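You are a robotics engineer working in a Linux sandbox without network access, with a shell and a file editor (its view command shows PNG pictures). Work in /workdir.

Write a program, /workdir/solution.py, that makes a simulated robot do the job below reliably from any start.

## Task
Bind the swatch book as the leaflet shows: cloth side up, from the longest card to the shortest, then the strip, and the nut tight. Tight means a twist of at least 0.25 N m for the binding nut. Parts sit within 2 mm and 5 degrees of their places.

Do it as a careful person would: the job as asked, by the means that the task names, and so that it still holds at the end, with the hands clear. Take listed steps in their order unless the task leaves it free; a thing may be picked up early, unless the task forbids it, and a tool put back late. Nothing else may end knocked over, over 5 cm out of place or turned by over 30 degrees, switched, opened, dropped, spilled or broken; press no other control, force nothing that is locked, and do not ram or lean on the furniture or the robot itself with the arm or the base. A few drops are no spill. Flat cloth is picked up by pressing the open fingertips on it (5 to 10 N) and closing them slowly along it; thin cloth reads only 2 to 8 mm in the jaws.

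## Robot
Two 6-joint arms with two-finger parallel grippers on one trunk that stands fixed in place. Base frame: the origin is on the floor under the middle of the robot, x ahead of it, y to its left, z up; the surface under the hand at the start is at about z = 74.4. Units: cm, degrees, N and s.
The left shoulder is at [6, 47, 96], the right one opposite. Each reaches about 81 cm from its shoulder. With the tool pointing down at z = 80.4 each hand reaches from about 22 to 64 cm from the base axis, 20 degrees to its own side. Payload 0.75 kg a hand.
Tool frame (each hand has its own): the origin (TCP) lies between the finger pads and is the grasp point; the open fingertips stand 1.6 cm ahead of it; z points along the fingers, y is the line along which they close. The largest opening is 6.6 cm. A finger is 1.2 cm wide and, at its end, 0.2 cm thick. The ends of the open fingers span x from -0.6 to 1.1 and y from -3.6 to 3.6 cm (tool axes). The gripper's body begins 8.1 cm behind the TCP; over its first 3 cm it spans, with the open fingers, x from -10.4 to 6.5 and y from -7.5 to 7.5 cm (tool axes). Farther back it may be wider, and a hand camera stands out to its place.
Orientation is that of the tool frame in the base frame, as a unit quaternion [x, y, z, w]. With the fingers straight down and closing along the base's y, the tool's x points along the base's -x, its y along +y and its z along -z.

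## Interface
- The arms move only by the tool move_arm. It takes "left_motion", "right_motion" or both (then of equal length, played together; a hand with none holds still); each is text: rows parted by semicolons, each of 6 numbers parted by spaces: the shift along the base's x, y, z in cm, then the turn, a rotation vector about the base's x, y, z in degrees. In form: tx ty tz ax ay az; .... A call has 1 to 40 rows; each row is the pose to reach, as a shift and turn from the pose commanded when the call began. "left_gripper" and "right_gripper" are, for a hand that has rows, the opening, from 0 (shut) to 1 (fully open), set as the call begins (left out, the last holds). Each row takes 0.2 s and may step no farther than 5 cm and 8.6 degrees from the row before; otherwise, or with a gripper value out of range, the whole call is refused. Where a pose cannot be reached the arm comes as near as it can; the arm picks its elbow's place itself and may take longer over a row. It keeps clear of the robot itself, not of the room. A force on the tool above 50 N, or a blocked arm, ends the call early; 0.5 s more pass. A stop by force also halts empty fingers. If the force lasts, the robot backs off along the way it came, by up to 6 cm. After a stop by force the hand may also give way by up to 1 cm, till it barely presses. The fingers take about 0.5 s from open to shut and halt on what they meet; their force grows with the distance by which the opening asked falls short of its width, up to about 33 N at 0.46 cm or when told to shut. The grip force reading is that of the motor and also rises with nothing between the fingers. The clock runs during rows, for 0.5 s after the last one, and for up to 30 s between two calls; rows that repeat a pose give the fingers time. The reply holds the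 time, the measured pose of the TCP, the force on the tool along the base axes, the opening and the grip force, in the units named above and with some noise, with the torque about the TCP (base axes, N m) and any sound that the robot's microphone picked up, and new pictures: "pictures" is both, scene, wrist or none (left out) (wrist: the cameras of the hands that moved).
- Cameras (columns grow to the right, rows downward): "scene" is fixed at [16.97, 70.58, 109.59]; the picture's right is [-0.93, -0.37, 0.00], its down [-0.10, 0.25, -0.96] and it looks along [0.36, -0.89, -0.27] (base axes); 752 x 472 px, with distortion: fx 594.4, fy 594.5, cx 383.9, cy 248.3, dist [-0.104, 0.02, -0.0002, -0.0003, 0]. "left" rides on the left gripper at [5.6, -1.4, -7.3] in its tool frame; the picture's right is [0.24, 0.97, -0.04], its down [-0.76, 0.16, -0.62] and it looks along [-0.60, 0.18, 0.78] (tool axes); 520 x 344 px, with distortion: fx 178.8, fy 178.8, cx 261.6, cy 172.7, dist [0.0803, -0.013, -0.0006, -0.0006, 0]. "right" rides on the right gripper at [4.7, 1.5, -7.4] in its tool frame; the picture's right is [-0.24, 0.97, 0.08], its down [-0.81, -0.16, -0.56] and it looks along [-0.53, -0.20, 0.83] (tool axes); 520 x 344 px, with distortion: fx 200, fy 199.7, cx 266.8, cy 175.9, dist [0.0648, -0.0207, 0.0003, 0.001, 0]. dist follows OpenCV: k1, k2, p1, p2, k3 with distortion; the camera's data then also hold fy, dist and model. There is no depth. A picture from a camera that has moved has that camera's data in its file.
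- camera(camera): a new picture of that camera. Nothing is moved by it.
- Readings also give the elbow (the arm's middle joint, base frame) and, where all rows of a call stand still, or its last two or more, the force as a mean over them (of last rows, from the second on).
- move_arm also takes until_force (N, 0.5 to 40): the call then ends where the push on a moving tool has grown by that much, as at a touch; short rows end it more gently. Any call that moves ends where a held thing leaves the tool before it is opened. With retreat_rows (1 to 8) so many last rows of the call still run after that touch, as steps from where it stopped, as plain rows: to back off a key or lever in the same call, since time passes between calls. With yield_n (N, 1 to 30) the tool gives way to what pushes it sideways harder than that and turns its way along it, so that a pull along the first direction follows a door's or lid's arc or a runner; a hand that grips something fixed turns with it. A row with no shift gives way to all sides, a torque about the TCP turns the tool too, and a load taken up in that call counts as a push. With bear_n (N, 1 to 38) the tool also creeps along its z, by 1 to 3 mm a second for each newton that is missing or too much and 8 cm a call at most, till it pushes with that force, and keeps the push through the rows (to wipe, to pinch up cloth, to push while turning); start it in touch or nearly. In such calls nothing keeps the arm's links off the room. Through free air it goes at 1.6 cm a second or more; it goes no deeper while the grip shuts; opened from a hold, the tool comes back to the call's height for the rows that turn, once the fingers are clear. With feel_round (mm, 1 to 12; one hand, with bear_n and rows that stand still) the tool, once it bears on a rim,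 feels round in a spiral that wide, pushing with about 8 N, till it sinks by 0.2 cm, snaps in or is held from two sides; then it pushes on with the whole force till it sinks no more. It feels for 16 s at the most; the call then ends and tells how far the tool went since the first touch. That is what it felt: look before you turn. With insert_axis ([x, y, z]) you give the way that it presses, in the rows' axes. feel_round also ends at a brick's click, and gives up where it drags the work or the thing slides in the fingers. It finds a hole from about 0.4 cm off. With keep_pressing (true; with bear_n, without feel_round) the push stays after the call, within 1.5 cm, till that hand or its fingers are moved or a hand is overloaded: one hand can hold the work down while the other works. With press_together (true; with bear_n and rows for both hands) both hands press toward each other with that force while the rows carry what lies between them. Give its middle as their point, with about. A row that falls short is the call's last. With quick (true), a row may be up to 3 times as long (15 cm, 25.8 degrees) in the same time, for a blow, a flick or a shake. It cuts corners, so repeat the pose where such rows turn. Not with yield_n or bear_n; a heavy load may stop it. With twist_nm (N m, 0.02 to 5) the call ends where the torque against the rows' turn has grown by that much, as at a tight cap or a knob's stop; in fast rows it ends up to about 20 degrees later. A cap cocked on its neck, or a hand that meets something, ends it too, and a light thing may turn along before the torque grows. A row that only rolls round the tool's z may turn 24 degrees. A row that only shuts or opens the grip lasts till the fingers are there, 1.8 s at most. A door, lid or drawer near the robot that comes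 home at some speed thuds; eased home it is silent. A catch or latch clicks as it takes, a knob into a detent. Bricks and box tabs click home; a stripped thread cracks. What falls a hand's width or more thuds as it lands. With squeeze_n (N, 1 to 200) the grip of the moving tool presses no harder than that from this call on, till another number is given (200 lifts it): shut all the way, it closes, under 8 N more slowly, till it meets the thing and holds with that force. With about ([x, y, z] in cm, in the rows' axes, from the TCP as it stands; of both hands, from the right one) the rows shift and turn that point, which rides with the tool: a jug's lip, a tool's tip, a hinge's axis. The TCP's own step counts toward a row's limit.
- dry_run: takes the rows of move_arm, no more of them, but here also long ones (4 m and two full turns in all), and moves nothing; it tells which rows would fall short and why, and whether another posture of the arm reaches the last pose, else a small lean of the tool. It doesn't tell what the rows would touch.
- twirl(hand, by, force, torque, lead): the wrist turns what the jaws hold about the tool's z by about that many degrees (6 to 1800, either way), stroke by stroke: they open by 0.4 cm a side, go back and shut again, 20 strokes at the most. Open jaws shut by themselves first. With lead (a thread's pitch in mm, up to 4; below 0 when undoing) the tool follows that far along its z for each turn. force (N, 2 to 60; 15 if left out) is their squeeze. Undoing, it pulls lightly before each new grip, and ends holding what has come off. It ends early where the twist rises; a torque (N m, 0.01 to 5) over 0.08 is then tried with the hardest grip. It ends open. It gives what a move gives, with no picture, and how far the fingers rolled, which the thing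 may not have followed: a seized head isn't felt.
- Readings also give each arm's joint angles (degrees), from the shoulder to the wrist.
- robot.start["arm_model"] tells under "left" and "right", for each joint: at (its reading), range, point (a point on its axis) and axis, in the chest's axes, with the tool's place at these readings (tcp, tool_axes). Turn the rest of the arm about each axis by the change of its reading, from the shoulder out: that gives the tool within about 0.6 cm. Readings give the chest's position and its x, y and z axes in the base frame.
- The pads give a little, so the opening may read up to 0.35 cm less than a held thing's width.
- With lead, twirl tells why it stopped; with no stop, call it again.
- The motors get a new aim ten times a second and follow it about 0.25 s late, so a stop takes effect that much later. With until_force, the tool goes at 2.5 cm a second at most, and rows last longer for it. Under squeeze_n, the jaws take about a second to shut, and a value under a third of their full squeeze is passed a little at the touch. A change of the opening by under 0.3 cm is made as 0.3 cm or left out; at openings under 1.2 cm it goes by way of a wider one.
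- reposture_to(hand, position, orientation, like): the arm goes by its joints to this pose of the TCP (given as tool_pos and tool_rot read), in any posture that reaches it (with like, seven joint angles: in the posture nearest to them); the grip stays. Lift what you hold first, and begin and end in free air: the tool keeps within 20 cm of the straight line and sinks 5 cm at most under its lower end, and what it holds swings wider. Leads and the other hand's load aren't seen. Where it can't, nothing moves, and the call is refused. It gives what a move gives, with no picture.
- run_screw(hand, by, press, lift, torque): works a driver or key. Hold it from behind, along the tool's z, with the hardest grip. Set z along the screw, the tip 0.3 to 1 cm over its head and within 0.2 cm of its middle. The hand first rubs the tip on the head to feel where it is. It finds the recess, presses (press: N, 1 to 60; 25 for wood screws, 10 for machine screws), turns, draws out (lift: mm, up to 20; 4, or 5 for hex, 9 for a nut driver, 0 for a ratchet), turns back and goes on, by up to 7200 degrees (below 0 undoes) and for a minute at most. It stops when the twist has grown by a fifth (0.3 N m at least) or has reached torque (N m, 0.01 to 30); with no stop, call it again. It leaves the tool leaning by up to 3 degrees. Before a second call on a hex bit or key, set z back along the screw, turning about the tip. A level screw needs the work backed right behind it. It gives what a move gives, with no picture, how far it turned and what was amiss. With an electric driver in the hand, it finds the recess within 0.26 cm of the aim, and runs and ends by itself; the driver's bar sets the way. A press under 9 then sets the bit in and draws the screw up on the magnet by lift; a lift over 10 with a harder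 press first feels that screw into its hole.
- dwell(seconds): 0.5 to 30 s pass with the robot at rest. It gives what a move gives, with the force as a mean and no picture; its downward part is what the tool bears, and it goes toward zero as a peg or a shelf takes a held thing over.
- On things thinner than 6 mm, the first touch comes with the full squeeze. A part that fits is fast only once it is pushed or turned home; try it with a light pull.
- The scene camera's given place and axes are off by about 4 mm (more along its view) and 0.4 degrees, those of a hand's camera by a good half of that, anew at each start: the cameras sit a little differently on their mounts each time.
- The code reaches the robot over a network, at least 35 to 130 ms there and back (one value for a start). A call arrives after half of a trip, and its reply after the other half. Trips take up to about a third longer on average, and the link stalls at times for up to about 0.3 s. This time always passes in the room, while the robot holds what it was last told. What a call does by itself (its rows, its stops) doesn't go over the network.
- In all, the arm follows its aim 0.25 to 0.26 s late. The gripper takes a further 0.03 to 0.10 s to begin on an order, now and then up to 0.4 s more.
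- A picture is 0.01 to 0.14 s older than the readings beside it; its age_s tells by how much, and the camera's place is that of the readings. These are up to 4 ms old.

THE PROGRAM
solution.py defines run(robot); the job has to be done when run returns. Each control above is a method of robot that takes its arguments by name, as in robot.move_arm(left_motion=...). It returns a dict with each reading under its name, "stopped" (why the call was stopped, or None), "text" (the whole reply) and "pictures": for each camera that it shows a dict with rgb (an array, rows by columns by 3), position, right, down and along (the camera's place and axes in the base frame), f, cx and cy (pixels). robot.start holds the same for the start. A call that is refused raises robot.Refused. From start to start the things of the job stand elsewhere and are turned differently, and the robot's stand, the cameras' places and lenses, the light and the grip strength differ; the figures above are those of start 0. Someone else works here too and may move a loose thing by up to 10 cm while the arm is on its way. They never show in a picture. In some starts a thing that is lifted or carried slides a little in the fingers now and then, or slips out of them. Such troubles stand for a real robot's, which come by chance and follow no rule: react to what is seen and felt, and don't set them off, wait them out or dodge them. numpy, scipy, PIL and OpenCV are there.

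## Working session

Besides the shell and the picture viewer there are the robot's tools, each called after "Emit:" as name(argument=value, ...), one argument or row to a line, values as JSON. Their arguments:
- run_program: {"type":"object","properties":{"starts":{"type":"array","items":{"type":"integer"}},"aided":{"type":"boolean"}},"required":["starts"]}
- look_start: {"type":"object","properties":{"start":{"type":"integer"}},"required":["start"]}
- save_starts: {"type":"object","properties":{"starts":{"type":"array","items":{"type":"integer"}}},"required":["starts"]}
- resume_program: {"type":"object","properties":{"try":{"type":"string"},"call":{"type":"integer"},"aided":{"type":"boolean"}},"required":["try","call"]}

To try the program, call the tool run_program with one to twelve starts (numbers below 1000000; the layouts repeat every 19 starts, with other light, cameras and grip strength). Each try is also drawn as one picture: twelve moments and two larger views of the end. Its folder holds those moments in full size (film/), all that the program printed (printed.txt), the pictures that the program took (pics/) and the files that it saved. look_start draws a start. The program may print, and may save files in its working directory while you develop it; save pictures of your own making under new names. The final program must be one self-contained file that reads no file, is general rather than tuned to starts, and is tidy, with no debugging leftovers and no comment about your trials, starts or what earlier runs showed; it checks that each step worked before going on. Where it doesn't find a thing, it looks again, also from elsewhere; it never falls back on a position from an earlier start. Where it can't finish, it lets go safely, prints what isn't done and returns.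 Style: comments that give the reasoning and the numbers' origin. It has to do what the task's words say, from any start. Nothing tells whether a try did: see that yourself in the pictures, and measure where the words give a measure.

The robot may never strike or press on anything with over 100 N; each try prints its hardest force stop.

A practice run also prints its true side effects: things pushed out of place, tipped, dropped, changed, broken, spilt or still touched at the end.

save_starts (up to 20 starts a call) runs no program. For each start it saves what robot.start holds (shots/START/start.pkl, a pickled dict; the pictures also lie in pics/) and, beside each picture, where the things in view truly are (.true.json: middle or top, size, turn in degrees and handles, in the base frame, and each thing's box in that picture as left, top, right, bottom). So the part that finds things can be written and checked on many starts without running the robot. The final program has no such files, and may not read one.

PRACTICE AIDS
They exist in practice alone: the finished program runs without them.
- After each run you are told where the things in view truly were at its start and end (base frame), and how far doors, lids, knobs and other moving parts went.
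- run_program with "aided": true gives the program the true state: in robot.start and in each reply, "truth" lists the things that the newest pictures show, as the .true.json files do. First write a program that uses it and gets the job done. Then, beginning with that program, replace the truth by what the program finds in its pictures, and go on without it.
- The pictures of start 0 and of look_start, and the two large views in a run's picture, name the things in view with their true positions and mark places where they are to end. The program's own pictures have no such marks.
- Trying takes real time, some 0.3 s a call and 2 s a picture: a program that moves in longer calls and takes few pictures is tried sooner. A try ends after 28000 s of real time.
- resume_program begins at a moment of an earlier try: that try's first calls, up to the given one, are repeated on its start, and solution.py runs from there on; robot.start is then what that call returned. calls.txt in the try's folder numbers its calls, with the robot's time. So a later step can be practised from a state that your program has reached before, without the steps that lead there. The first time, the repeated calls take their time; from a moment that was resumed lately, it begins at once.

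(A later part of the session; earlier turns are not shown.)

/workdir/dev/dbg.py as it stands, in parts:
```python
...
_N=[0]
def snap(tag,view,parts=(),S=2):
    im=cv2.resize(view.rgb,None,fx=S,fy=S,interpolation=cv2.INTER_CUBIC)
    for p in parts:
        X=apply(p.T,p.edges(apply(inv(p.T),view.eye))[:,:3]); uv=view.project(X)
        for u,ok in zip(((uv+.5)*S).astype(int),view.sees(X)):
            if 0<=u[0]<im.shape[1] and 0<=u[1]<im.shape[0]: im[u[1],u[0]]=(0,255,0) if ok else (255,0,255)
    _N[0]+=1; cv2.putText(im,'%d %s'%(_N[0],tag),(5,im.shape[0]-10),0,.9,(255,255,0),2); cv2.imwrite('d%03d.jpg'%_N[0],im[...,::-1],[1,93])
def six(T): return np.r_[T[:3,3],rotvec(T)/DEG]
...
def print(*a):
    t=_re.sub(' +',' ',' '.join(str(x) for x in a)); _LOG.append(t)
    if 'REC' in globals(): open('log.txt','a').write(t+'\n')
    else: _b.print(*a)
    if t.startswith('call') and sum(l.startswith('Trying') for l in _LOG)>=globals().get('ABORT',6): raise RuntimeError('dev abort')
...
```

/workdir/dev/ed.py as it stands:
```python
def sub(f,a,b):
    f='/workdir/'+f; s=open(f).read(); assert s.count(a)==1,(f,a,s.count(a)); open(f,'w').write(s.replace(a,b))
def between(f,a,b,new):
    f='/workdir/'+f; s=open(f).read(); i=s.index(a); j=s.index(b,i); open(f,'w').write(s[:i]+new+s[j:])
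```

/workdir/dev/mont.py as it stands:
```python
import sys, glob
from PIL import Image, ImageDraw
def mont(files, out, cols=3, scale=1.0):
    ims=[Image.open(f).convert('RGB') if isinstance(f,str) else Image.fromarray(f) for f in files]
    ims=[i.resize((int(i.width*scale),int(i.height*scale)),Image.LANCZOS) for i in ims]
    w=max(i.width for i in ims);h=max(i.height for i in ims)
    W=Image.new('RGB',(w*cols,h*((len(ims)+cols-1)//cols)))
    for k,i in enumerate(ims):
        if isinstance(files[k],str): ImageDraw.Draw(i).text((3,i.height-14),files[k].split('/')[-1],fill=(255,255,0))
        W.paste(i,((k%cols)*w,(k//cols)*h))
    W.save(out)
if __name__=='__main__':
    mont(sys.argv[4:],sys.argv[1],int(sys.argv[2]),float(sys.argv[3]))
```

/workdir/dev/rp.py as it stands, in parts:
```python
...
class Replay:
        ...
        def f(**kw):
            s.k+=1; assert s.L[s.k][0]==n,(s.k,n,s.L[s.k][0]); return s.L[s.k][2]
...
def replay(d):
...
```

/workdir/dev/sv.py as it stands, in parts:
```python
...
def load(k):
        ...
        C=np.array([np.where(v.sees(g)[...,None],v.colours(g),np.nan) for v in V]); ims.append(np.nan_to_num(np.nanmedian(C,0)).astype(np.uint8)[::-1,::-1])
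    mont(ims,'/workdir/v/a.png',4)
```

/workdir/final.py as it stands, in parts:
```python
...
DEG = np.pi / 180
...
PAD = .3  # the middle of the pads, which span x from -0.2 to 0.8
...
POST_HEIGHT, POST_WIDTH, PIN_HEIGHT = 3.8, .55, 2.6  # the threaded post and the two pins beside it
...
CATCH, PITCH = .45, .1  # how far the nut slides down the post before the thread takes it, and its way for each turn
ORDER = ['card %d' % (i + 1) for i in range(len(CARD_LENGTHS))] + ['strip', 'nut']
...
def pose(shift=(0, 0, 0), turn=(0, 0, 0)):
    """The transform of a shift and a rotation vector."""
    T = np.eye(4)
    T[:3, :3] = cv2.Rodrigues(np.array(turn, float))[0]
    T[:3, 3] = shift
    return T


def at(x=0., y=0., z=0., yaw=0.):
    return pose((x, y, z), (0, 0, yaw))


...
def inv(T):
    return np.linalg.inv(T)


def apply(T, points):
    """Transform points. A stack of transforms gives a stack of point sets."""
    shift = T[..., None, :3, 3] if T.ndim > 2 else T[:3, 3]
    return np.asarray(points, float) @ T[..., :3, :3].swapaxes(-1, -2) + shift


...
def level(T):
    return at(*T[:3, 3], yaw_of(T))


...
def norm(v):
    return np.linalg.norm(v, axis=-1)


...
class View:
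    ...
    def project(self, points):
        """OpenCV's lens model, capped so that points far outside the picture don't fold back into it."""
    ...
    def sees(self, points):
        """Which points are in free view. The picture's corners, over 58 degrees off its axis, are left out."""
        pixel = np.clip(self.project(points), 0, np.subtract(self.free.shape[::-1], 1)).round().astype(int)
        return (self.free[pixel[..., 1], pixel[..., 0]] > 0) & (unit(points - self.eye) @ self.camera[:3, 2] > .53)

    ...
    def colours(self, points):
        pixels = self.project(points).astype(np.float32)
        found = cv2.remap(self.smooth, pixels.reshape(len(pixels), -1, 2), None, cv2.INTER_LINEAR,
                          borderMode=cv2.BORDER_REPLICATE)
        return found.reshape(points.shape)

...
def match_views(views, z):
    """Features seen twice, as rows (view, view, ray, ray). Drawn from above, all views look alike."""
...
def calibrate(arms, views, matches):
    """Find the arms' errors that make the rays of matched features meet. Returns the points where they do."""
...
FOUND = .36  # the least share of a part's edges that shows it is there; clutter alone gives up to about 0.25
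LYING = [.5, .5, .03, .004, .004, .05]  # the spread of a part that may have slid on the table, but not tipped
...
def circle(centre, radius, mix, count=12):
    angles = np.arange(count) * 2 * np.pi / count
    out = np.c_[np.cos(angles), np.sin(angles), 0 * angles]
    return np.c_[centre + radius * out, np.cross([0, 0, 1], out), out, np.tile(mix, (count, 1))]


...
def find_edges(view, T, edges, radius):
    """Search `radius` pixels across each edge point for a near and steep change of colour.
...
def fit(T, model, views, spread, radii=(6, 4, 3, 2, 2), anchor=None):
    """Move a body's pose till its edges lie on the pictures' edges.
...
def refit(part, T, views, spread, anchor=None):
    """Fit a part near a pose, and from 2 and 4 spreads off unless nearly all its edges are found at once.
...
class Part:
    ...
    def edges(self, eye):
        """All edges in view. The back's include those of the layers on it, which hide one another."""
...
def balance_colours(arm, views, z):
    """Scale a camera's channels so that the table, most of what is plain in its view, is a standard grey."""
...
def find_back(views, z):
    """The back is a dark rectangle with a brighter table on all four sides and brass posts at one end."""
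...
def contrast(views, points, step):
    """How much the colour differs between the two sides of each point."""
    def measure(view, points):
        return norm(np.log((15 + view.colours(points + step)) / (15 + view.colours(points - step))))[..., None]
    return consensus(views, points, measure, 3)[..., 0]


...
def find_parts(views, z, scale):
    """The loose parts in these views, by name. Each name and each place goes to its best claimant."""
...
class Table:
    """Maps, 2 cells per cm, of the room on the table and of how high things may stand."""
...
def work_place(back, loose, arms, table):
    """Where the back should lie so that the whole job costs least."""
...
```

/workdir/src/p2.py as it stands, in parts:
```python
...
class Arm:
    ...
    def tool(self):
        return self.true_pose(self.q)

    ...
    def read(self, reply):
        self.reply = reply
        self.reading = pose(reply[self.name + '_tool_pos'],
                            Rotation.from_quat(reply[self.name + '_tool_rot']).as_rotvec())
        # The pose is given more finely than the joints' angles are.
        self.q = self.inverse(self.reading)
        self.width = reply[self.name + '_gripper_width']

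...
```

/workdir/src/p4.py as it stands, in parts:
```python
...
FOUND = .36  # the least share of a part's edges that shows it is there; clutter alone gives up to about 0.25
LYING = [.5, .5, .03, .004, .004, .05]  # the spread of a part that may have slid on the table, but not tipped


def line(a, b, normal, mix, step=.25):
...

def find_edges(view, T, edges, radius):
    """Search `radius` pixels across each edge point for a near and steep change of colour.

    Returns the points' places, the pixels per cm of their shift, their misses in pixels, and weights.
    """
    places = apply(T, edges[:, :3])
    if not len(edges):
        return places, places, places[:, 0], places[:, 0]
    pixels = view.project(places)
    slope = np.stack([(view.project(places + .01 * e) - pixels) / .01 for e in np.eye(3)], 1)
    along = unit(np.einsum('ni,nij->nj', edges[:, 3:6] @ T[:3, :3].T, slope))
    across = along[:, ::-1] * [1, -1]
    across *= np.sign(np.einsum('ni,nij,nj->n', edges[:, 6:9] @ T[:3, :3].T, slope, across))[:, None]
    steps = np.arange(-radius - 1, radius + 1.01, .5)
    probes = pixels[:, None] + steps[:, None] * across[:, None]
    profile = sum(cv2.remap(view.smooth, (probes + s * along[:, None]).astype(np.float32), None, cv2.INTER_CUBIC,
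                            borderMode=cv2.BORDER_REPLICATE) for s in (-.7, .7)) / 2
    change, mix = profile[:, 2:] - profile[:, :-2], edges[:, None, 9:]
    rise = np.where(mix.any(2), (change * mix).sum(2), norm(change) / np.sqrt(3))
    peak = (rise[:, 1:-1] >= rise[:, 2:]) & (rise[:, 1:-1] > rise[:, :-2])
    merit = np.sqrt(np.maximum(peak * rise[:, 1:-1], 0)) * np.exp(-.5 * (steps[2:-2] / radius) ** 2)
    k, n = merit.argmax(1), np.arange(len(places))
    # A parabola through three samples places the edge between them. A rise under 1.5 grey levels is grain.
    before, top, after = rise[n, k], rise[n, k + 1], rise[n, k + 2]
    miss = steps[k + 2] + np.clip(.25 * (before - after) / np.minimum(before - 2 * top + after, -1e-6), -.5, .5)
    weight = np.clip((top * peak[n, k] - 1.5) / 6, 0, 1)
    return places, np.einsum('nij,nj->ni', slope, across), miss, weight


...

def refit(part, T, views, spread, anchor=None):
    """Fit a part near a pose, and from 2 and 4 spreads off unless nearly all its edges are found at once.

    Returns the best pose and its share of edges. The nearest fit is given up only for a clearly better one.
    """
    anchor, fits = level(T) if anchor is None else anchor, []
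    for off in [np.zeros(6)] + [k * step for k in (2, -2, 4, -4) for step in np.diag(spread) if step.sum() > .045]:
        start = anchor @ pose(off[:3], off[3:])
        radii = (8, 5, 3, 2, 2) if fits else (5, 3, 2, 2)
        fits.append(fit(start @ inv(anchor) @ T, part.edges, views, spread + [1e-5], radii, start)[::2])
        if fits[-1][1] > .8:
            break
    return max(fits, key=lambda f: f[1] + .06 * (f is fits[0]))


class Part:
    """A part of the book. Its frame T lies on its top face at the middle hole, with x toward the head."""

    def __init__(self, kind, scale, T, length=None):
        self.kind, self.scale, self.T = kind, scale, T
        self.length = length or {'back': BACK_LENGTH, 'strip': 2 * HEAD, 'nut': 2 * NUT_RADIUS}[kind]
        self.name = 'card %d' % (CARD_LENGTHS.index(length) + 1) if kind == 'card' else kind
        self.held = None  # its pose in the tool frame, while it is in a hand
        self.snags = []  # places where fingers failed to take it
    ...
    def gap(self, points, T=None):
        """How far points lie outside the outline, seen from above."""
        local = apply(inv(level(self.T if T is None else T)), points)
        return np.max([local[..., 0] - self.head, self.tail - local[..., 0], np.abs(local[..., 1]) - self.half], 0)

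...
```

```bash
cd /workdir/dev && cat off.py rp.py; cat > t_mem.py <<'E'
from sv import *
import tracemalloc,resource
k=int(sys.argv[1]); A,V,T,P=load(k); z=np.median(P[:,2])
tracemalloc.start()
def m(t): print(t,[x//2**20 for x in tracemalloc.get_traced_memory()],resource.getrusage(0).ru_maxrss//1024,'%.0fs'%time.process_time()); tracemalloc.reset_peak()
m('load'); M=match_views(V,76); m('match %d'%len(M)); calibrate(A,V,M); m('cal')
for a in A: balance_colours(a,[v for v in V if v.arm is a],z-2)
back=find_back(V,z-1.5); m('back'); parts=find_parts(V,z,back.scale); m('parts'); loose=[parts[n] for n in ORDER]
table=Table(V,back,loose); m('table'); W=work_place(back,loose,A,table); m('plan'); print(six(W))
E
python3 t_mem.py 9
```

```text
import pickle,glob,sys,time
sys.path.insert(0,'/workdir/dev')
from mont import mont
for _f in sorted(glob.glob('/workdir/src/p*.py')): exec(compile(open(_f).read(),_f,'exec'))
np.set_printoptions(precision=2, suppress=True, linewidth=200)
class Fake:
    def __init__(s,st): s.start=st
def loadrun(d):
    L=pickle.load(open(glob.glob(f'/workdir/runs/{d}*/log.pkl')[0],'rb')); r=Fake(L[0][2]); A=[Arm(r,n) for n in ('right','left')]; V=[]
    for k,(n,kw,rep) in enumerate(L):
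        for a in A:
            if a.name+'_tool_pos' in rep: a.read(rep)
            if a.name in rep.get('pictures',{}): v=View(a,rep['pictures'][a.name]); v.truth=rep.get('truth'); v.call=k; v.width=a.width; V.append(v)
    return L,A,V
exec(open('/workdir/dev/dbg.py').read())
# replay a logged run's set_up -> job (cached), views with calibration
from off import *
import os
class Replay:
    Refused=KeyError
    def __init__(s,L): s.L=L; s.k=0; s.start=L[0][2]; s.log=[]
    def __getattr__(s,n):
        if n.startswith('__'): raise AttributeError(n)
        def f(**kw):
            s.k+=1; assert s.L[s.k][0]==n,(s.k,n,s.L[s.k][0]); return s.L[s.k][2]
        return f
def replay(d):
    L=pickle.load(open(glob.glob(f'/workdir/runs/{d}*/log.pkl')[0],'rb')); f=f'/workdir/v/job_{d}.pkl'
    job=Job(Replay(L))
    if not os.path.exists(f):
        job.set_up(); pickle.dump(([(a.errors,a.balance) for a in job.arms],job.back.__dict__,{k:p.__dict__ for k,p in job.loose.items()},job.table.__dict__),open(f,'wb'))
    E,b,lo,tb=pickle.load(open(f,'rb'))
    def mk(d): p=Part('back',1,None); p.__dict__.update(d); return p
    for a,e in zip(job.arms,E): a.errors,a.balance=e
    job.back=mk(b); job.loose={k:mk(v) for k,v in lo.items()}; job.table=Table.__new__(Table); job.table.__dict__.update(tb)
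    def views(lo=0,hi=10**9):
        T={}
        for k,(n,kw,rep) in enumerate(L[:hi]):
            for t in rep.get('truth',[]): T[t['name']]=t
            if k<lo: continue
            for a in job.arms:
                if a.name+'_tool_pos' in rep: a.read(rep)
                if a.name in rep.get('pictures',{}):
                    v=View(a,rep['pictures'][a.name]); v.call=k; v.width=a.width; v.raw=dict(T)
                    v.truth={p.name:p for p in truth_parts(list(T.values())).values()} if T else None
                    yield v
    return job,views
load [0, 0] 158 1s
match 1217 [0, 97] 336 8s
cal [0, 2] 336 12s
back [(0.22, np.float64(0.928))]
back [0, 36] 336 15s
parts [0, 290] 511 52s
table [1, 37] 511 52s
plan [2, 448] 708 92s
[ 32.     5.    75.45   0.     0.   174.  ]
```

```bash
cd /workdir/dev && cat ev.py; python3 - <<'E'
import pickle,numpy as np
for r in ('032_start67','032_start68'):
    L=pickle.load(open('/workdir/runs/%s/log.pkl'%r,'rb')); last={}
    for i,(n,kw,rep) in enumerate(L):
        if not rep.get('pictures'): continue
        for t in rep.get('truth',[]):
            if t['name'] in('card rest','jar lid') or (t['name']=='binding nut' and i<400):
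                key=(t['name'],t['name']=='card rest' and t['centre'][1]>0); c=np.array(t['centre'])
                if key not in last or np.linalg.norm(last[key][1]-c)>.25: print(r,'seen last',last.get(key,[0])[0],'now',i,key,c,t['yaw'])
                last[key]=(i,c)
E
grep " leg " ../runs/032_start67/log.txt
```

```text
# events: things that jump between pictures while not near a closed hand
import pickle,sys,glob,numpy as np
L=pickle.load(open(glob.glob(f'/workdir/runs/{sys.argv[1]}*/log.pkl')[0],'rb')); last={}
for i,(n,kw,r) in enumerate(L):
    if r.get('stopped'): print(i,'STOP',r['stopped'][:90])
    s=[l[:80] for l in r.get('text','').split('\n') if 'sound' in l or 'hear' in l]
    if s: print(i,s)
    for t in r.get('truth',[]) if r['pictures'] else []:
        if not any(k in t['name'] for k in sys.argv[2:]): continue
        k=t['name']+('LR'[t['centre'][1]<-2] if 'rest' in t['name'] else ''); c=np.r_[t['centre'],t['yaw']/8]
        if k in last and np.linalg.norm(c-last[k][0])>.6: print(last[k][1],'-',i,k,last[k][0][:3],'->',t['centre'],t['yaw'],t['tilt'],'L',r['left_tool_pos'],'R',r['right_tool_pos'])
        last[k]=(c,i)
032_start67 seen last 0 now 0 ('binding nut', False) [ 34.3 -14.8  74.8] 38.0
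032_start67 seen last 0 now 0 ('card rest', True) [50.7 21.2 75. ] -84.0
032_start67 seen last 0 now 0 ('card rest', False) [ 50.3 -10.5  75. ] -109.0
032_start67 seen last 0 now 0 ('jar lid', False) [44.9 44.6 75.3] -40.0
032_start67 seen last 371 now 379 ('binding nut', False) [ 40.9 -21.   74.8] 36.0
032_start67 seen last 461 now 471 ('card rest', False) [ 50.9 -10.6  75. ] -110.0
032_start67 seen last 471 now 478 ('card rest', True) [51.3 21.5 75. ] -83.0
032_start67 seen last 471 now 478 ('card rest', False) [ 52.  -10.7  75. ] -113.0
032_start67 seen last 478 now 485 ('card rest', True) [51.7 21.7 75. ] -83.0
032_start67 seen last 478 now 485 ('card rest', False) [ 52.8 -10.9  75. ] -115.0
032_start67 seen last 511 now 521 ('card rest', False) [ 53.1 -11.1  75. ] -116.0
032_start68 seen last 0 now 0 ('binding nut', False) [ 43.8 -23.8  74. ] -99.0
032_start68 seen last 0 now 0 ('card rest', True) [33.   9.8 73.8] -91.0
032_start68 seen last 0 now 0 ('card rest', False) [ 32.  -29.   73.8] -105.0
032_start68 seen last 0 now 0 ('jar lid', False) [43.4 27.  74.2] -146.0
032_start68 seen last 61 now 69 ('card rest', True) [34.9 18.9 73.8] -86.0
032_start68 seen last 61 now 69 ('jar lid', False) [43.2 28.5 74.2] -146.0
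032_start68 seen last 210 now 215 ('card rest', True) [34.9 19.2 73.8] -85.0
032_start68 seen last 210 now 215 ('jar lid', False) [43.2 28.8 74.2] -145.0
032_start68 seen last 262 now 267 ('card rest', True) [34.8 19.5 73.8] -86.0
032_start68 seen last 398 now 406 ('card rest', True) [36.6 17.8 73.8] -86.0
back leg 0.5 left [ 0. 0.48 3.56 -10.99 -10.99 -89.51] False call 43
card 1 leg 5.6 right [-14.6 0. 0.76 -0. -18. -0. ] [ 60. -29. 74.43 0. 0. 66. ] call 68
card 1 leg 0.0 right [-0.6 0. 0.9 -0. 0. 0. ] False call 97
card 2 leg 0.0 left [-0.6 0. 0.9 -0. 0. 0. ] False call 134
card 3 leg 0.0 right [-0.6 0. 0.9 -0. 0. 0. ] False call 176
card 4 leg 0.0 right [-0.6 0. 0.9 -0. 0. 0. ] False call 224
card 5 leg 0.3 left [-0.71 0. 0.86 -0. -6. -0. ] False call 257
card 6 leg 0.3 right [-0.6 0. 0.9 -0. 0. 0. ] False call 297
strip leg 0.3 left [ 0.44 -0. 0.92 9.42 -0. 179.75] False call 335
nut leg 0.0 right [-0.15 0. 0.51 -0. 0. 0. ] False call 372
nut leg 0.4 right [ 0.08 0.13 0.51 -0. 0. -120. ] False call 396
```

```bash
cd /workdir; awk '/^nut leg 0.4/{f=1} f' runs/032_start67/log.txt | grep -vE '^ (peck|hand|truth)' | cut -c1-110 | head -64; ls runs/032_start67/*.jpg | wc -l
```

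```text
nut leg 0.4 right [ 0.08 0.13 0.51 -0. 0. -120. ] False call 396
 track nut [-0.01 0.03 -0. 0.01] 0.69
 track nut [-0.02 -0.02 0. -0.03] 0.72
 track nut [ 0.03 -0.01 0. -0.05] 0.78
 err [0.05 0.02 0.09] [1.2, 0.8, 2.6] lack 0.00
 track back [-0.01 0.09 -0.04 -0.1 ] 0.67
 track back [-0.02 -0.01 -0.02 0.41] 0.64
 track back [-0.08 0.18 -0.02 0.25] 0.75
 true [0.08 0.02 4.66] seen [-0.11 -0.02 4.64] book [ 0.25 -0.24 -0.02]
 pull 1.15 [-0.02 -0.01 0.02 0.05 -0.53 -0.02] [0.73 0.73]
 true [-0.02 0.03 5.86] seen [-0.11 -0.02 4.64] book [ 0.25 -0.24 -0.02]
 track back [-0.04 -0. -0.04 -0.16] 0.76
 track back [-0.02 0.18 -0.02 0.51] 0.71
 true [0.08 0.02 4.66] seen [-0.15 -0.05 4.68] book [ 0.21 -0.26 -0.02]
 pull 0.75 [ 0.14 -0.12 0.82 0.02 -1.5 -0.06] [0.69 0.72]
 true [-0.01 0.13 4.76] seen [-0.15 -0.05 4.68] book [ 0.31 -0.06 -0.72]
 inspect 0.74
 true [0.08 0.02 4.56] seen [-0.07 -0.05 4.62] book [ 0.29 -0.14 -0.12]
 seat [-0.07 -0.05 0.67 0.31 0.12 -0.64]
hold 0.1 [-15.42 0.3 1.48 -0. -33. -0. ]
 track back [ 0.05 -0.21 0.03 -0.44] 0.92
 press -0.4 [ 0.35 -0.26 0.7 ] [-1.9, 1.5, 13.2]
 press -0.7 [ 0.44 -0.43 0.96] [-5.3, 3.6, 17.1]
 rolls [ 0. 120.] [6. 6. 6. 5. 6. 6. 5. 4. 4. 4. 4. 6. 6. 6. 6. 5. 6. 6. 7. 7. 7. 6. 7.] 0.02
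 track back [-0.2 0.37 -0. -0.01] 0.55
 holder [-13.59 0.33 0.61]
 off [ 0.36 0.11 -2.66] [ 36.01 0.89 -82.51]
 settled [-0.23 -0.11 -0.18]
 true [0.08 0.02 4.56] seen [-0. -0. 4.68] book [ 0.14 0.52 -0. ]
 spin [0.] 0.13 2.3
 track back [-0.34 0.92 -0.01 1.63] 0.52
 holder [-13.26 -0.21 0.62]
 off [ 0.66 0.18 -0.24] [ 36.88 1.35 -80.89]
 settled [ 0.01 -0.01 0.03]
 true [0.02 0.07 4.56] seen [-0. 0. 4.65] book [ 0.16 0.55 -0.01]
 spin [0.02] 0.15 2.32
 track back [-0.12 1.62 -0.01 5.66] 0.51
 holder [-13.26 -0.53 0.62]
 off [1.37 0.38 0.13] [ 38.46 1.72 -75.23]
 settled [-0.13 0.03 -0.22]
 true [-0.05 -0.05 4.56] seen [0. 0. 4.62] book [-0. 0.56 -0.01]
 spin [-0.01] 0.13 2.29
 track back [0.1 1.01 0. 1.28] 0.27
Trying again: the back is not where it was
call 493
 book 0.75 0.70 [ 39.89 1.32 74.52 -0.15 -0.56 -69.05]
 book 0.40 0.10 [36.61 7.03 74.52 0.06 -0.08 94.16]
 book 0.35 0.07 [ 30.98 9.09 74.52 -0. 0.03 100.58]
search back None [ 39.89 1.32 74.52 -0.15 -0.56 -69.05]
hold 0.1 [-15.42 0.3 1.48 -0. -33. -0. ]
 track back [ 0.02 -0.16 0.04 -0.34] 0.71
 press -0.4 [ 0.39 -0.48 0.7 ] [-5.7, 5.7, 12.1]
 press -0.7 [ 0.57 -0.52 0.95] [-1.3, 1.1, 14.4]
 rolls [-15. 105.] [6. 6. 5. 5. 6. 5. 4. 4. 4. 4. 6. 5. 6. 6. 5. 5. 6. 6. 6. 6. 6. 6. 6.] 0.00
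 track back [ 0.56 0.18 -0.02 -1.39] 0.73
 holder [-14.15 0.15 0.65]
 off [-0.09 0.56 -2.26] [ 40.12 0.77 -70.77]
 settled [0.07 0.02 0.15]
 true [0.03 0.06 4.56] seen [0. 0. 4.58] book [ 0.28 -0.04 -0.02]
 spin [-0.02] 0.13 2.36
 track back [ 0.02 0.05 -0.01 0.21] 0.69
 holder [-14.17 0.15 0.64]
 off [-0.12 -0.03 -0.14] [ 40.17 0.77 -70.56]
 spin [-0.01] 0.13 2.36
48
```

```bash
cd /workdir/dev && cat > a40.py <<'E'
from rp import *
job,views=replay('032_start67'); ims=[]
back=job.back
for n in ORDER:
    p=job.loose[n]; p.height=p.thick+((POST_HEIGHT-CATCH)*back.scale if n=='nut' else back.stack); back.layers.append(p)
for v in views(455,495):
    T=v.truth['back'].T; back.T=T
    T2,s=refit(back,T,[v],LYING); print(v.call,v.arm.name,six(inv(T)@T2),s)
    back.T=T2; _N[0]=900+len(ims); snap(str(v.call),v,[back]); ims.append(cv2.imread('d%03d.jpg'%_N[0])[...,::-1]); os.remove('d%03d.jpg'%_N[0])
mont([cv2.resize(i,None,fx=.75,fy=.75,interpolation=cv2.INTER_AREA) for i in ims[-4:]],'/workdir/v/a.png',2)
E
python3 a40.py
```

```text
back [(0.23, np.float64(0.986))]
461 right [ 0.17  0.21 -0.01  0.09  0.05  0.52] 0.7854259097438387Traceback (most recent call last):
  File "/workdir/dev/a40.py", line 9, in <module>
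    back.T=T2; _N[0]=900+len(ims); snap(str(v.call),v,[back]); ims.append(cv2.imread('d%03d.jpg'%_N[0])[...,::-1]); os.remove('d%03d.jpg'%_N[0])
               ^^
NameError: name '_N' is not defined
```

View /workdir/v/a.png

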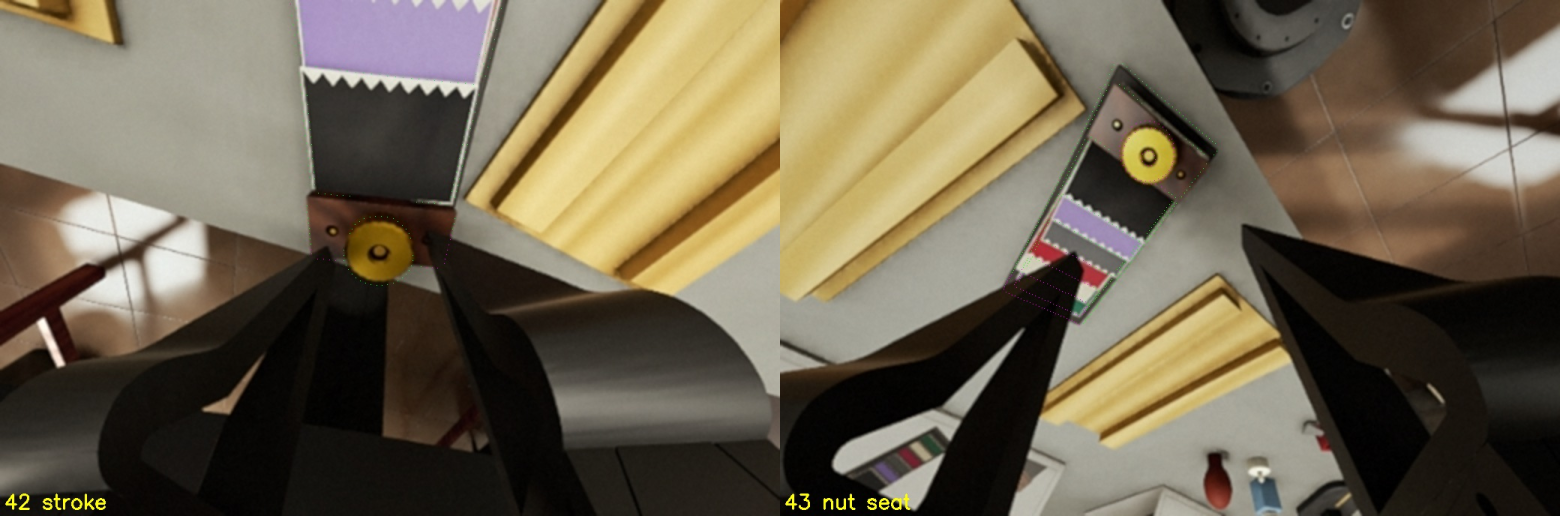

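```bash
cd /workdir/dev && cat >> rp.py <<'E'
def draw(v,parts,tag='',S=1.5):
    im=cv2.resize(v.rgb,None,fx=S,fy=S,interpolation=cv2.INTER_CUBIC)
    for p in parts:
        E=p.edges(apply(inv(p.T),v.eye)); E=E[v.sees(apply(p.T,E[:,:3]))]; X,_,miss,w=find_edges(v,p.T,E,2)
        for u,ok in zip(((v.project(X)+.5)*S).astype(int),w*(abs(miss)<1)): cv2.circle(im,tuple(map(int,u)),1,(int(255*(1-ok)),int(255*ok),0),-1)
    cv2.putText(im,str(tag),(5,im.shape[0]-10),0,.7,(255,255,0),2); return im
def bind(job,n=8):
    back=job.back
    for n in ORDER[:n]:
        p=job.loose[n]; p.height=p.thick+((POST_HEIGHT-CATCH)*back.scale if n=='nut' else back.stack); back.layers.append(p)
E
cat > a40.py <<'E'
from rp import *
job,views=replay('032_start67'); ims=[]; bind(job); back=job.back
for v in views(455,495):
    T=v.truth['back'].T; back.T=T
    T2,s=refit(back,T,[v],LYING); print(v.call,v.arm.name,six(inv(T)@T2),s, apply(inv(v.tool),v.truth['nut'].T[:3,3]))
    back.T=T2; ims.append(draw(v,[back],v.call))
mont(ims[-4:],'/workdir/v/a.png',2)
E
python3 a40.py
```

```text
461 right [ 0.17  0.21 -0.01  0.09  0.05  0.52] 0.7854259097438387 [ 0.34 -0.36  3.29]
471 right [ 0.17  0.16 -0.02  0.1   0.02 -0.35] 0.6802390261448126 [-0.02 -0.45  0.83]
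478 right [ 0.09  0.13 -0.01  0.09 -0.02 -0.31] 0.7160837545752493 [-0.77 -0.66  0.43]
485 right [ 0.14  0.13 -0.03  0.2  -0.1  -0.35] 0.6116879178040894 [-0.72 -0.63  0.46]
```

View /workdir/v/a.png

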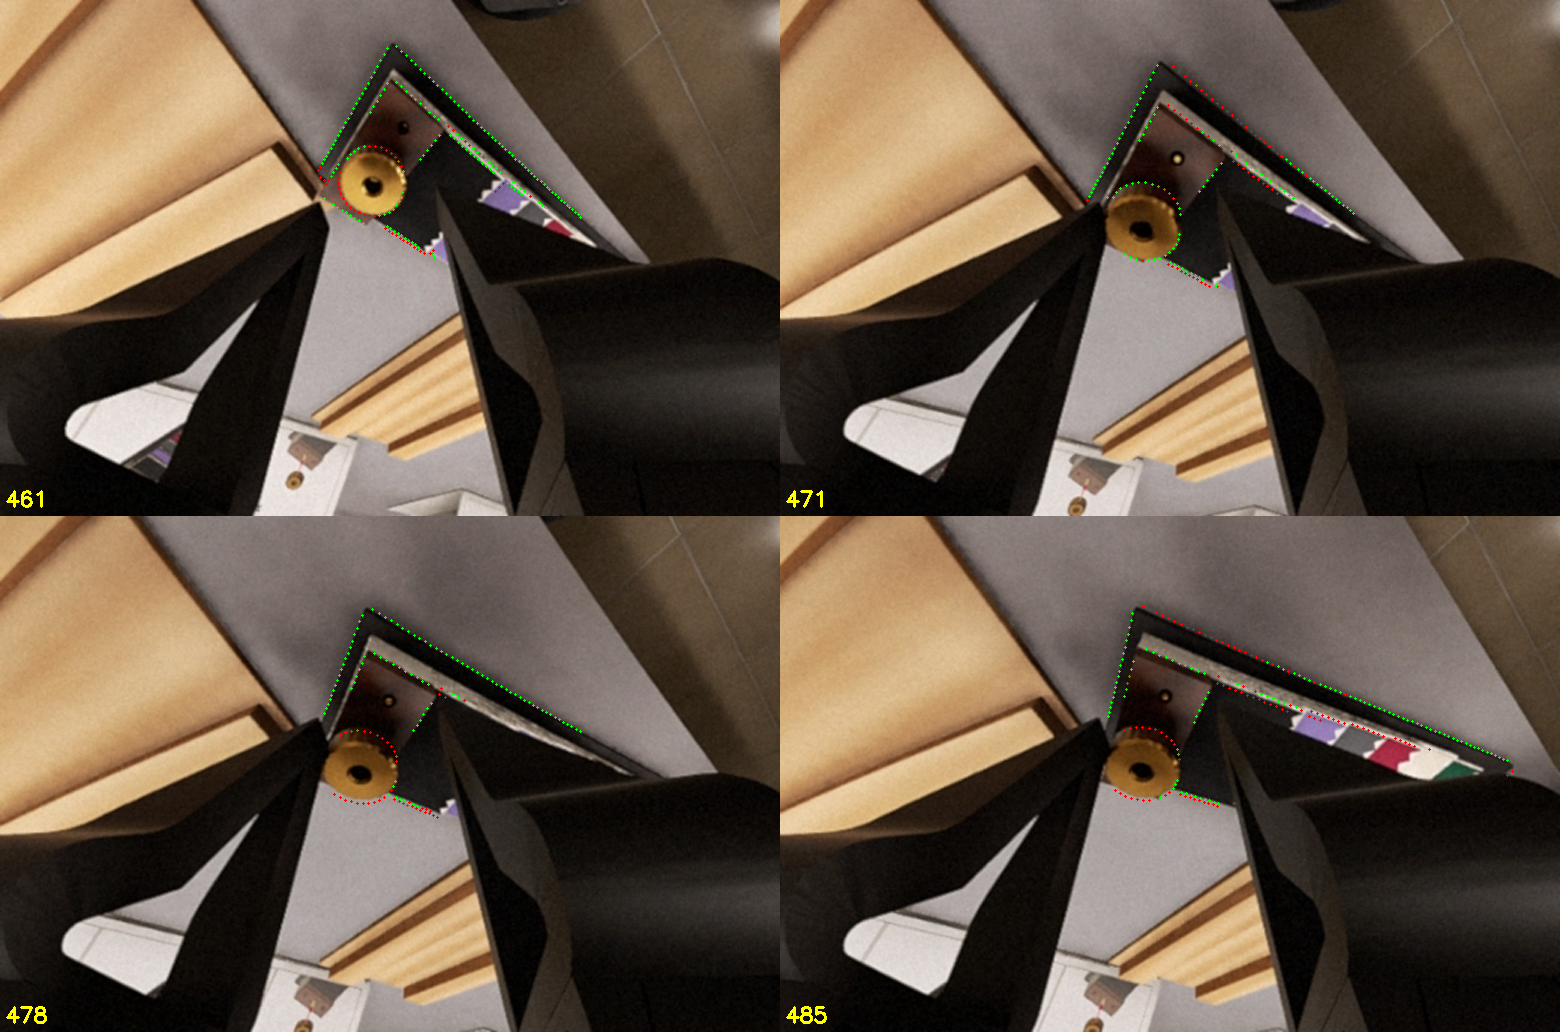

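```bash
cd /workdir/dev && ls ../runs/03[0-2]*/log.pkl && cat > a41.py <<'E'
from rp import *
def refit2(part, T, views, spread, ks, again):
    anchor, fits = level(T), []
    for off in [np.zeros(6)] + [k * step for k in ks for step in np.diag(spread) if step.sum() > .045]:
        start = anchor @ pose(off[:3], off[3:])
        radii = (8, 5, 3, 2, 2) if fits else (5, 3, 2, 2)
        fits.append(fit(start @ inv(anchor) @ T, part.edges, views, spread + [1e-5], radii, start)[::2])
        if fits[-1][1] > .8: break
    b=max(fits, key=lambda f: f[1] + .06 * (f is fits[0]))
    if again and b is not fits[0] and b[1]<=.8: return refit2(part,b[0],views,spread,ks[:2],again-1)
    return b
rng=np.random.default_rng(0); R={}
for run in sys.argv[1:]:
    job,views=replay(run); bind(job); back=job.back
    V=[v for v in views(300) if v.width>2.9 and norm(v.tool[:3,3]-v.truth['nut'].T[:3,3])<3.6 and norm((v.truth['nut'].T-v.truth['back'].T)[:2,3])<.3]
    for v in V[:4]+V[4::6]:
        T=v.truth['back'].T; back.layers[-1].height=(v.truth['nut'].T-T)[2,3]
        T=at(z=job.table.z+back.thick-T[2,3])@T; T0,s0=refit2(back,T,[v],LYING,(1,-1),0)
        for t in range(3):
            S=T0@at(*rng.normal(0,.6,2),0,rng.normal(0,2*DEG))
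            for key in (((2,-2,4,-4),0),((1,-1,2,-2,4,-4),0),((1,-1,2.5,-2.5),1)):
                t0=time.process_time(); T2,s=refit2(back,S,[v],LYING,*key); R.setdefault(key,[]).append((norm((T2-T0)[:2,3])>.25,s<FOUND,time.process_time()-t0))
for k,r in R.items(): print(k,len(r),np.mean(r,0))
E
(python3 a41.py 032_start67 032_start59 > /tmp/f0.txt 2>&1 & python3 a41.py 032_start65 030_start3 >/tmp/f1.txt 2>&1; wait); cat /tmp/f0.txt /tmp/f1.txt
```

```text
../runs/030_start14/log.pkl
../runs/030_start3/log.pkl
../runs/030_start8/log.pkl
../runs/031_start15/log.pkl
../runs/031_start16/log.pkl
../runs/031_start3/log.pkl
../runs/032_start58/log.pkl
../runs/032_start59/log.pkl
../runs/032_start62/log.pkl
../runs/032_start65/log.pkl
../runs/032_start67/log.pkl
../runs/032_start68/log.pkl
back [(0.15, np.float64(0.976))]
((2, -2, 4, -4), 0) 48 [0.21 0.02 0.27]
((1, -1, 2, -2, 4, -4), 0) 48 [0.17 0.02 0.39]
((1, -1, 2.5, -2.5), 1) 48 [0.08 0.   0.39]
back [(0.24, np.float64(0.956))]
back [(0.26, np.float64(1.038)), (0.07, np.float64(1.038))]
((2, -2, 4, -4), 0) 51 [0.18 0.1  0.3 ]
((1, -1, 2, -2, 4, -4), 0) 51 [0.16 0.1  0.44]
((1, -1, 2.5, -2.5), 1) 51 [0.06 0.   0.43]
```

```bash
cd /workdir/dev && python3 - <<'E'
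s=open('a41.py').read()
s=s.replace("rng=np.random","""from scipy.stats import qmc,norm as gauss
def likely(part,T,views,spread,anchor,N,keep):
    offs=np.random.default_rng(0).normal(0,1.6,(N,6))*spread
    moves=np.tile(np.eye(4),(N,1,1)); moves[:,:3,:3]=Rotation.from_rotvec(offs[:,3:]).as_matrix(); moves[:,:3,3]=offs[:,:3]
    P=anchor@moves@inv(anchor)@T; score=0
    for v in views:
        E=part.edges(apply(inv(T),v.eye)); E=E[v.sees(apply(T,E[:,:3]))]; E=E[::len(E)//60+1]
        step=norm(apply(T,E[:,:3])-v.eye)[:,None]*2.5/190*E[:,6:9]
        ch=v.colours(apply(P,E[:,:3]+step))-v.colours(apply(P,E[:,:3]-step)); mix=E[:,9:]
        rise=np.where(mix.any(1),(ch*mix).sum(2),norm(ch)/np.sqrt(3))
        score=score+np.clip(rise/20,0,1).sum(1)
    out=[]
    for k in range(keep):
        i=score.argmax(); out.append(anchor@moves[i]); score[norm((offs-offs[i])[:,:3])<.3]=-1
    return out
def refit3(part,T,views,spread,N,keep):
    anchor=level(T); fits=[fit(T,part.edges,views,spread+[1e-5],(5,3,2,2),anchor)[::2]]
    if fits[0][1]<=.8:
        for start in likely(part,T,views,spread,anchor,N,keep):
            fits.append(fit(start @ inv(anchor) @ T, part.edges, views, spread + [1e-5], (5,3,2,2), start)[::2])
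    return max(fits, key=lambda f: f[1] + .06 * (f is fits[0]))
rng=np.random""",1)
s=s.replace("for key in (((2,-2,4,-4),0),((1,-1,2,-2,4,-4),0),((1,-1,2.5,-2.5),1)):","for key in (((1,-1,2.5,-2.5),3),(2000,5),(4000,8)):").replace("T2,s=refit2(back,S,[v],LYING,*key)","T2,s=(refit3 if type(key[0])==int else refit2)(back,S,[v],LYING,*key)")
open('a41.py','w').write(s)
E
(python3 a41.py 032_start67 032_start59 032_start62 > /tmp/f0.txt 2>&1 & python3 a41.py 032_start65 030_start3 031_start16 >/tmp/f1.txt 2>&1; wait); cat /tmp/f0.txt /tmp/f1.txt
```

```text
back [(0.22, np.float64(1.061))]
((1, -1, 2.5, -2.5), 3) 69 [0.04 0.   0.48]
(2000, 5) 69 [0.   0.   0.16]
(4000, 8) 69 [0.   0.   0.26]
back [(0.22, np.float64(0.942))]
((1, -1, 2.5, -2.5), 3) 78 [0.06 0.01 0.46]
(2000, 5) 78 [0.   0.   0.16]
(4000, 8) 78 [0.   0.   0.24]
```

```bash
cd /workdir/dev && python3 - <<'E'
from ed import *
s=open('/workdir/src/p4.py').read()
open('old_refit.py','w').write(s[s.index('def refit('):s.index('class Part')].replace('def refit(','def old_refit('))
between('src/p4.py','def refit(','class Part','''def likely_moves(part, T, views, spread, anchor, count=5):
    """Of the SCATTER of the anchor, those few distinct poses that put the part's edges on the most contrast."""
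    moved = np.tile(np.eye(4), (len(SCATTER), 1, 1))
    moved[:, :3, 3] = SCATTER[:, :3] * spread[:3]
    moved[:, :3, :3] = Rotation.from_rotvec(SCATTER[:, 3:] * spread[3:]).as_matrix()
    moved = anchor @ moved
    poses, score = moved @ inv(anchor) @ T, np.zeros(len(moved))
    for view in views:
        edges = part.edges(apply(inv(T), view.eye))
        edges = edges[view.sees(apply(T, edges[:, :3]))]
        if len(edges):
            places, _, normals, mix = np.split(edges[::len(edges) // 60 + 1], 4, axis=1)
            step = normals * norm(apply(T, places) - view.eye)[:, None] * 2.5 / view.focal[0]  # 2.5 pixels
            change = view.colours(apply(poses, places + step)) - view.colours(apply(poses, places - step))
            score += np.clip(steepness(change, mix) / 20, 0, 1).sum(1)
    corners = part.corners(poses)
    for _ in range(count):
        best = score.argmax()
        yield moved[best]
        score[norm(corners - corners[best]).mean(1) < .3] = -1


def refit(part, T, views, spread, anchor=None):
    """Fit a part near a pose, and from likely poses farther off unless nearly all its edges are found at once.

    Returns the best pose and its share of edges. The nearest fit is given up only for a clearly better one.
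    """
    anchor = level(T) if anchor is None else anchor

    def fit_from(start):
        return fit(start @ inv(anchor) @ T, part.edges, views, spread + [1e-5], (5, 3, 2, 2), start)[::2]

    fits = [fit_from(anchor)]
    if fits[0][1] < .8:
        fits += map(fit_from, likely_moves(part, T, views, spread, anchor))
    return max(fits, key=lambda f: f[1] + .06 * (f is fits[0]))


''')
sub('src/p4.py','''    change, mix = profile[:, 2:] - profile[:, :-2], edges[:, None, 9:]
    rise = np.where(mix.any(2), (change * mix).sum(2), norm(change) / np.sqrt(3))
''','''    rise = steepness(profile[:, 2:] - profile[:, :-2], edges[:, None, 9:])
''')
sub('src/p4.py','def find_edges(','''def steepness(change, mix):
    return np.where(mix.any(-1), (change * mix).sum(-1), norm(change) / np.sqrt(3))


def find_edges(''')
sub('src/p4.py',"but not tipped\n","but not tipped\nSCATTER = np.random.default_rng(0).normal(0, 1.7, (2500, 6))  # poses to be tried, in spreads; a few pixels apart\n")
E
cat > a42.py <<'E'
from rp import *
exec(open('old_refit.py').read())
rng=np.random.default_rng(0); R={}
for run in sys.argv[1:]:
    job,views=replay(run); back=job.back
    for v in list(views(43))[::2]:
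        for name in ORDER+['back']:
            t=v.truth[name]; p=job.loose.get(name,back); tip=apply(v.tool,[PAD,0,1.3])
            if t.gap(tip)>.3 or (name!='back' and norm((t.T-v.truth['back'].T)[:2,3])<.5) or (name=='back' and v.call>75): continue
            h=tip[2]-t.T[2,3]-(3 if name=='back' else 0)
            held=h<.5 and t.T[2,3]>job.table.z+3.6
            if not held and not(.5<h<8 and t.T[2,3]<job.table.z+3.6): continue
            spread=([.2, .1, .2, .002, .002, 1e-4] if name=='nut' else [.3, .1, .2, .02, .1, .03]) if held else LYING
            an=v.tool@at(PAD,0,1) if held else level(t.T)
            T0,_,s0=fit(t.T,p.edges,[v],[.2,.2,.1,.01,.01,.01,1e-5],(6,4,2,2),an)
            for k in range(3):
                o=rng.normal(0,1.5,6)*spread; kind=('held' if held else 'lying',p.kind)
                if k==2:
                    if held: continue
                    a=rng.uniform(0,7); o[:2]=rng.uniform(5,10)*np.array([np.cos(a),np.sin(a)]); kind=('absent',p.kind)
                S=an@pose(o[:3],o[3:])@inv(an)@T0; r=[]
                for f in (old_refit,refit):
                    T2,s=f(p,S,[v],spread,an if held else None); bad=norm((T2-T0)[:3,3])>.25; r+=[bad and s>FOUND,s<FOUND,s*bad]
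                R.setdefault(kind,[]).append(r)
for k,r in sorted(R.items()): print(k,len(r),'wrong/lost old',np.sum(r,0)[:2],'new',np.sum(r,0)[3:5],'max false',np.max(r,0)[[2,5]])
E
(python3 a42.py 032_start67 032_start59 032_start62 032_start68 > /tmp/f0.txt 2>&1 & python3 a42.py 032_start65 030_start3 031_start16 032_start58 >/tmp/f1.txt 2>&1; wait); grep -hv ^back /tmp/f0.txt /tmp/f1.txt
```

```text
('absent', 'back') 6 wrong/lost old [2. 4.] new [3. 3.] max false [0.42 0.62]
('absent', 'card') 50 wrong/lost old [ 9. 41.] new [11. 39.] max false [0.6  0.68]
('absent', 'nut') 5 wrong/lost old [4. 1.] new [4. 1.] max false [0.5 0.5]
('absent', 'strip') 5 wrong/lost old [0. 5.] new [0. 5.] max false [0.24 0.27]
('held', 'back') 4 wrong/lost old [0. 0.] new [0. 0.] max false [0. 0.]
('held', 'card') 82 wrong/lost old [11.  1.] new [6. 0.] max false [0.76 0.76]
('held', 'nut') 10 wrong/lost old [1. 0.] new [1. 0.] max false [0.6  0.58]
('held', 'strip') 8 wrong/lost old [0. 0.] new [0. 0.] max false [0. 0.]
('lying', 'back') 12 wrong/lost old [2. 0.] new [2. 0.] max false [0.6  0.73]
('lying', 'card') 100 wrong/lost old [5. 8.] new [3. 2.] max false [0.9  0.91]
('lying', 'nut') 10 wrong/lost old [3. 4.] new [4. 0.] max false [0.82 0.88]
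('lying', 'strip') 10 wrong/lost old [1. 2.] new [0. 0.] max false [0.4 0. ]
('absent', 'back') 8 wrong/lost old [2. 6.] new [3. 5.] max false [0.5 0.5]
('absent', 'card') 42 wrong/lost old [ 2. 40.] new [ 3. 39.] max false [0.49 0.51]
('absent', 'nut') 7 wrong/lost old [5. 2.] new [5. 2.] max false [0.5 0.5]
('absent', 'strip') 5 wrong/lost old [1. 4.] new [1. 4.] max false [0.5 0.5]
('held', 'back') 4 wrong/lost old [1. 0.] new [2. 0.] max false [0.75 0.58]
('held', 'card') 88 wrong/lost old [12.  2.] new [11.  0.] max false [0.8  0.82]
('held', 'nut') 12 wrong/lost old [4. 0.] new [3. 0.] max false [0.71 0.73]
('held', 'strip') 18 wrong/lost old [2. 0.] new [3. 0.] max false [0.81 0.81]
('lying', 'back') 16 wrong/lost old [1. 4.] new [3. 2.] max false [0.73 0.92]
('lying', 'card') 84 wrong/lost old [3. 5.] new [2. 0.] max false [0.81 0.81]
('lying', 'nut') 14 wrong/lost old [2. 2.] new [0. 0.] max false [0.4 0. ]
('lying', 'strip') 10 wrong/lost old [0. 3.] new [0. 0.] max false [0.32 0.  ]
```

```bash
cd /workdir/dev && cat > a43.py <<'E'
from rp import *
ims=[]
for run,lo,hi in (('032_start68',160,180),('031_start16',100,135)):
    job,views=replay(run); p=job.loose['card 2']; n=0
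    for v in views(lo,hi):
        t=v.truth['card 2']; tip=apply(v.tool,[PAD,0,1.3])
        if t.gap(tip)>.3 or abs(tip[2]-t.T[2,3])>.6 or n>=(3 if '68' in run else 1): continue
        p.T,s=refit(p,t.T,[v],[.3, .1, .2, .02, .1, .03],v.tool@at(PAD,0,1)); ims.append(draw(v,[p],'%d %.2f'%(v.call,s),2)[:520,130:910]); n+=1; print(v.call,s,six(inv(t.T)@p.T))
mont(ims,'/workdir/v/a.png',2)
E
python3 a43.py
```

```text
163 0.6683321471949555 [ 0.09  0.17  0.12  0.39 -0.47 -0.24]
168 0.40210078896687435 [ 0.24  0.   -0.11 -0.48 -0.13 -0.29]
170 0.44709831707626874 [ 0.19  0.06 -0.08  0.08 -0.1   0.07]
```

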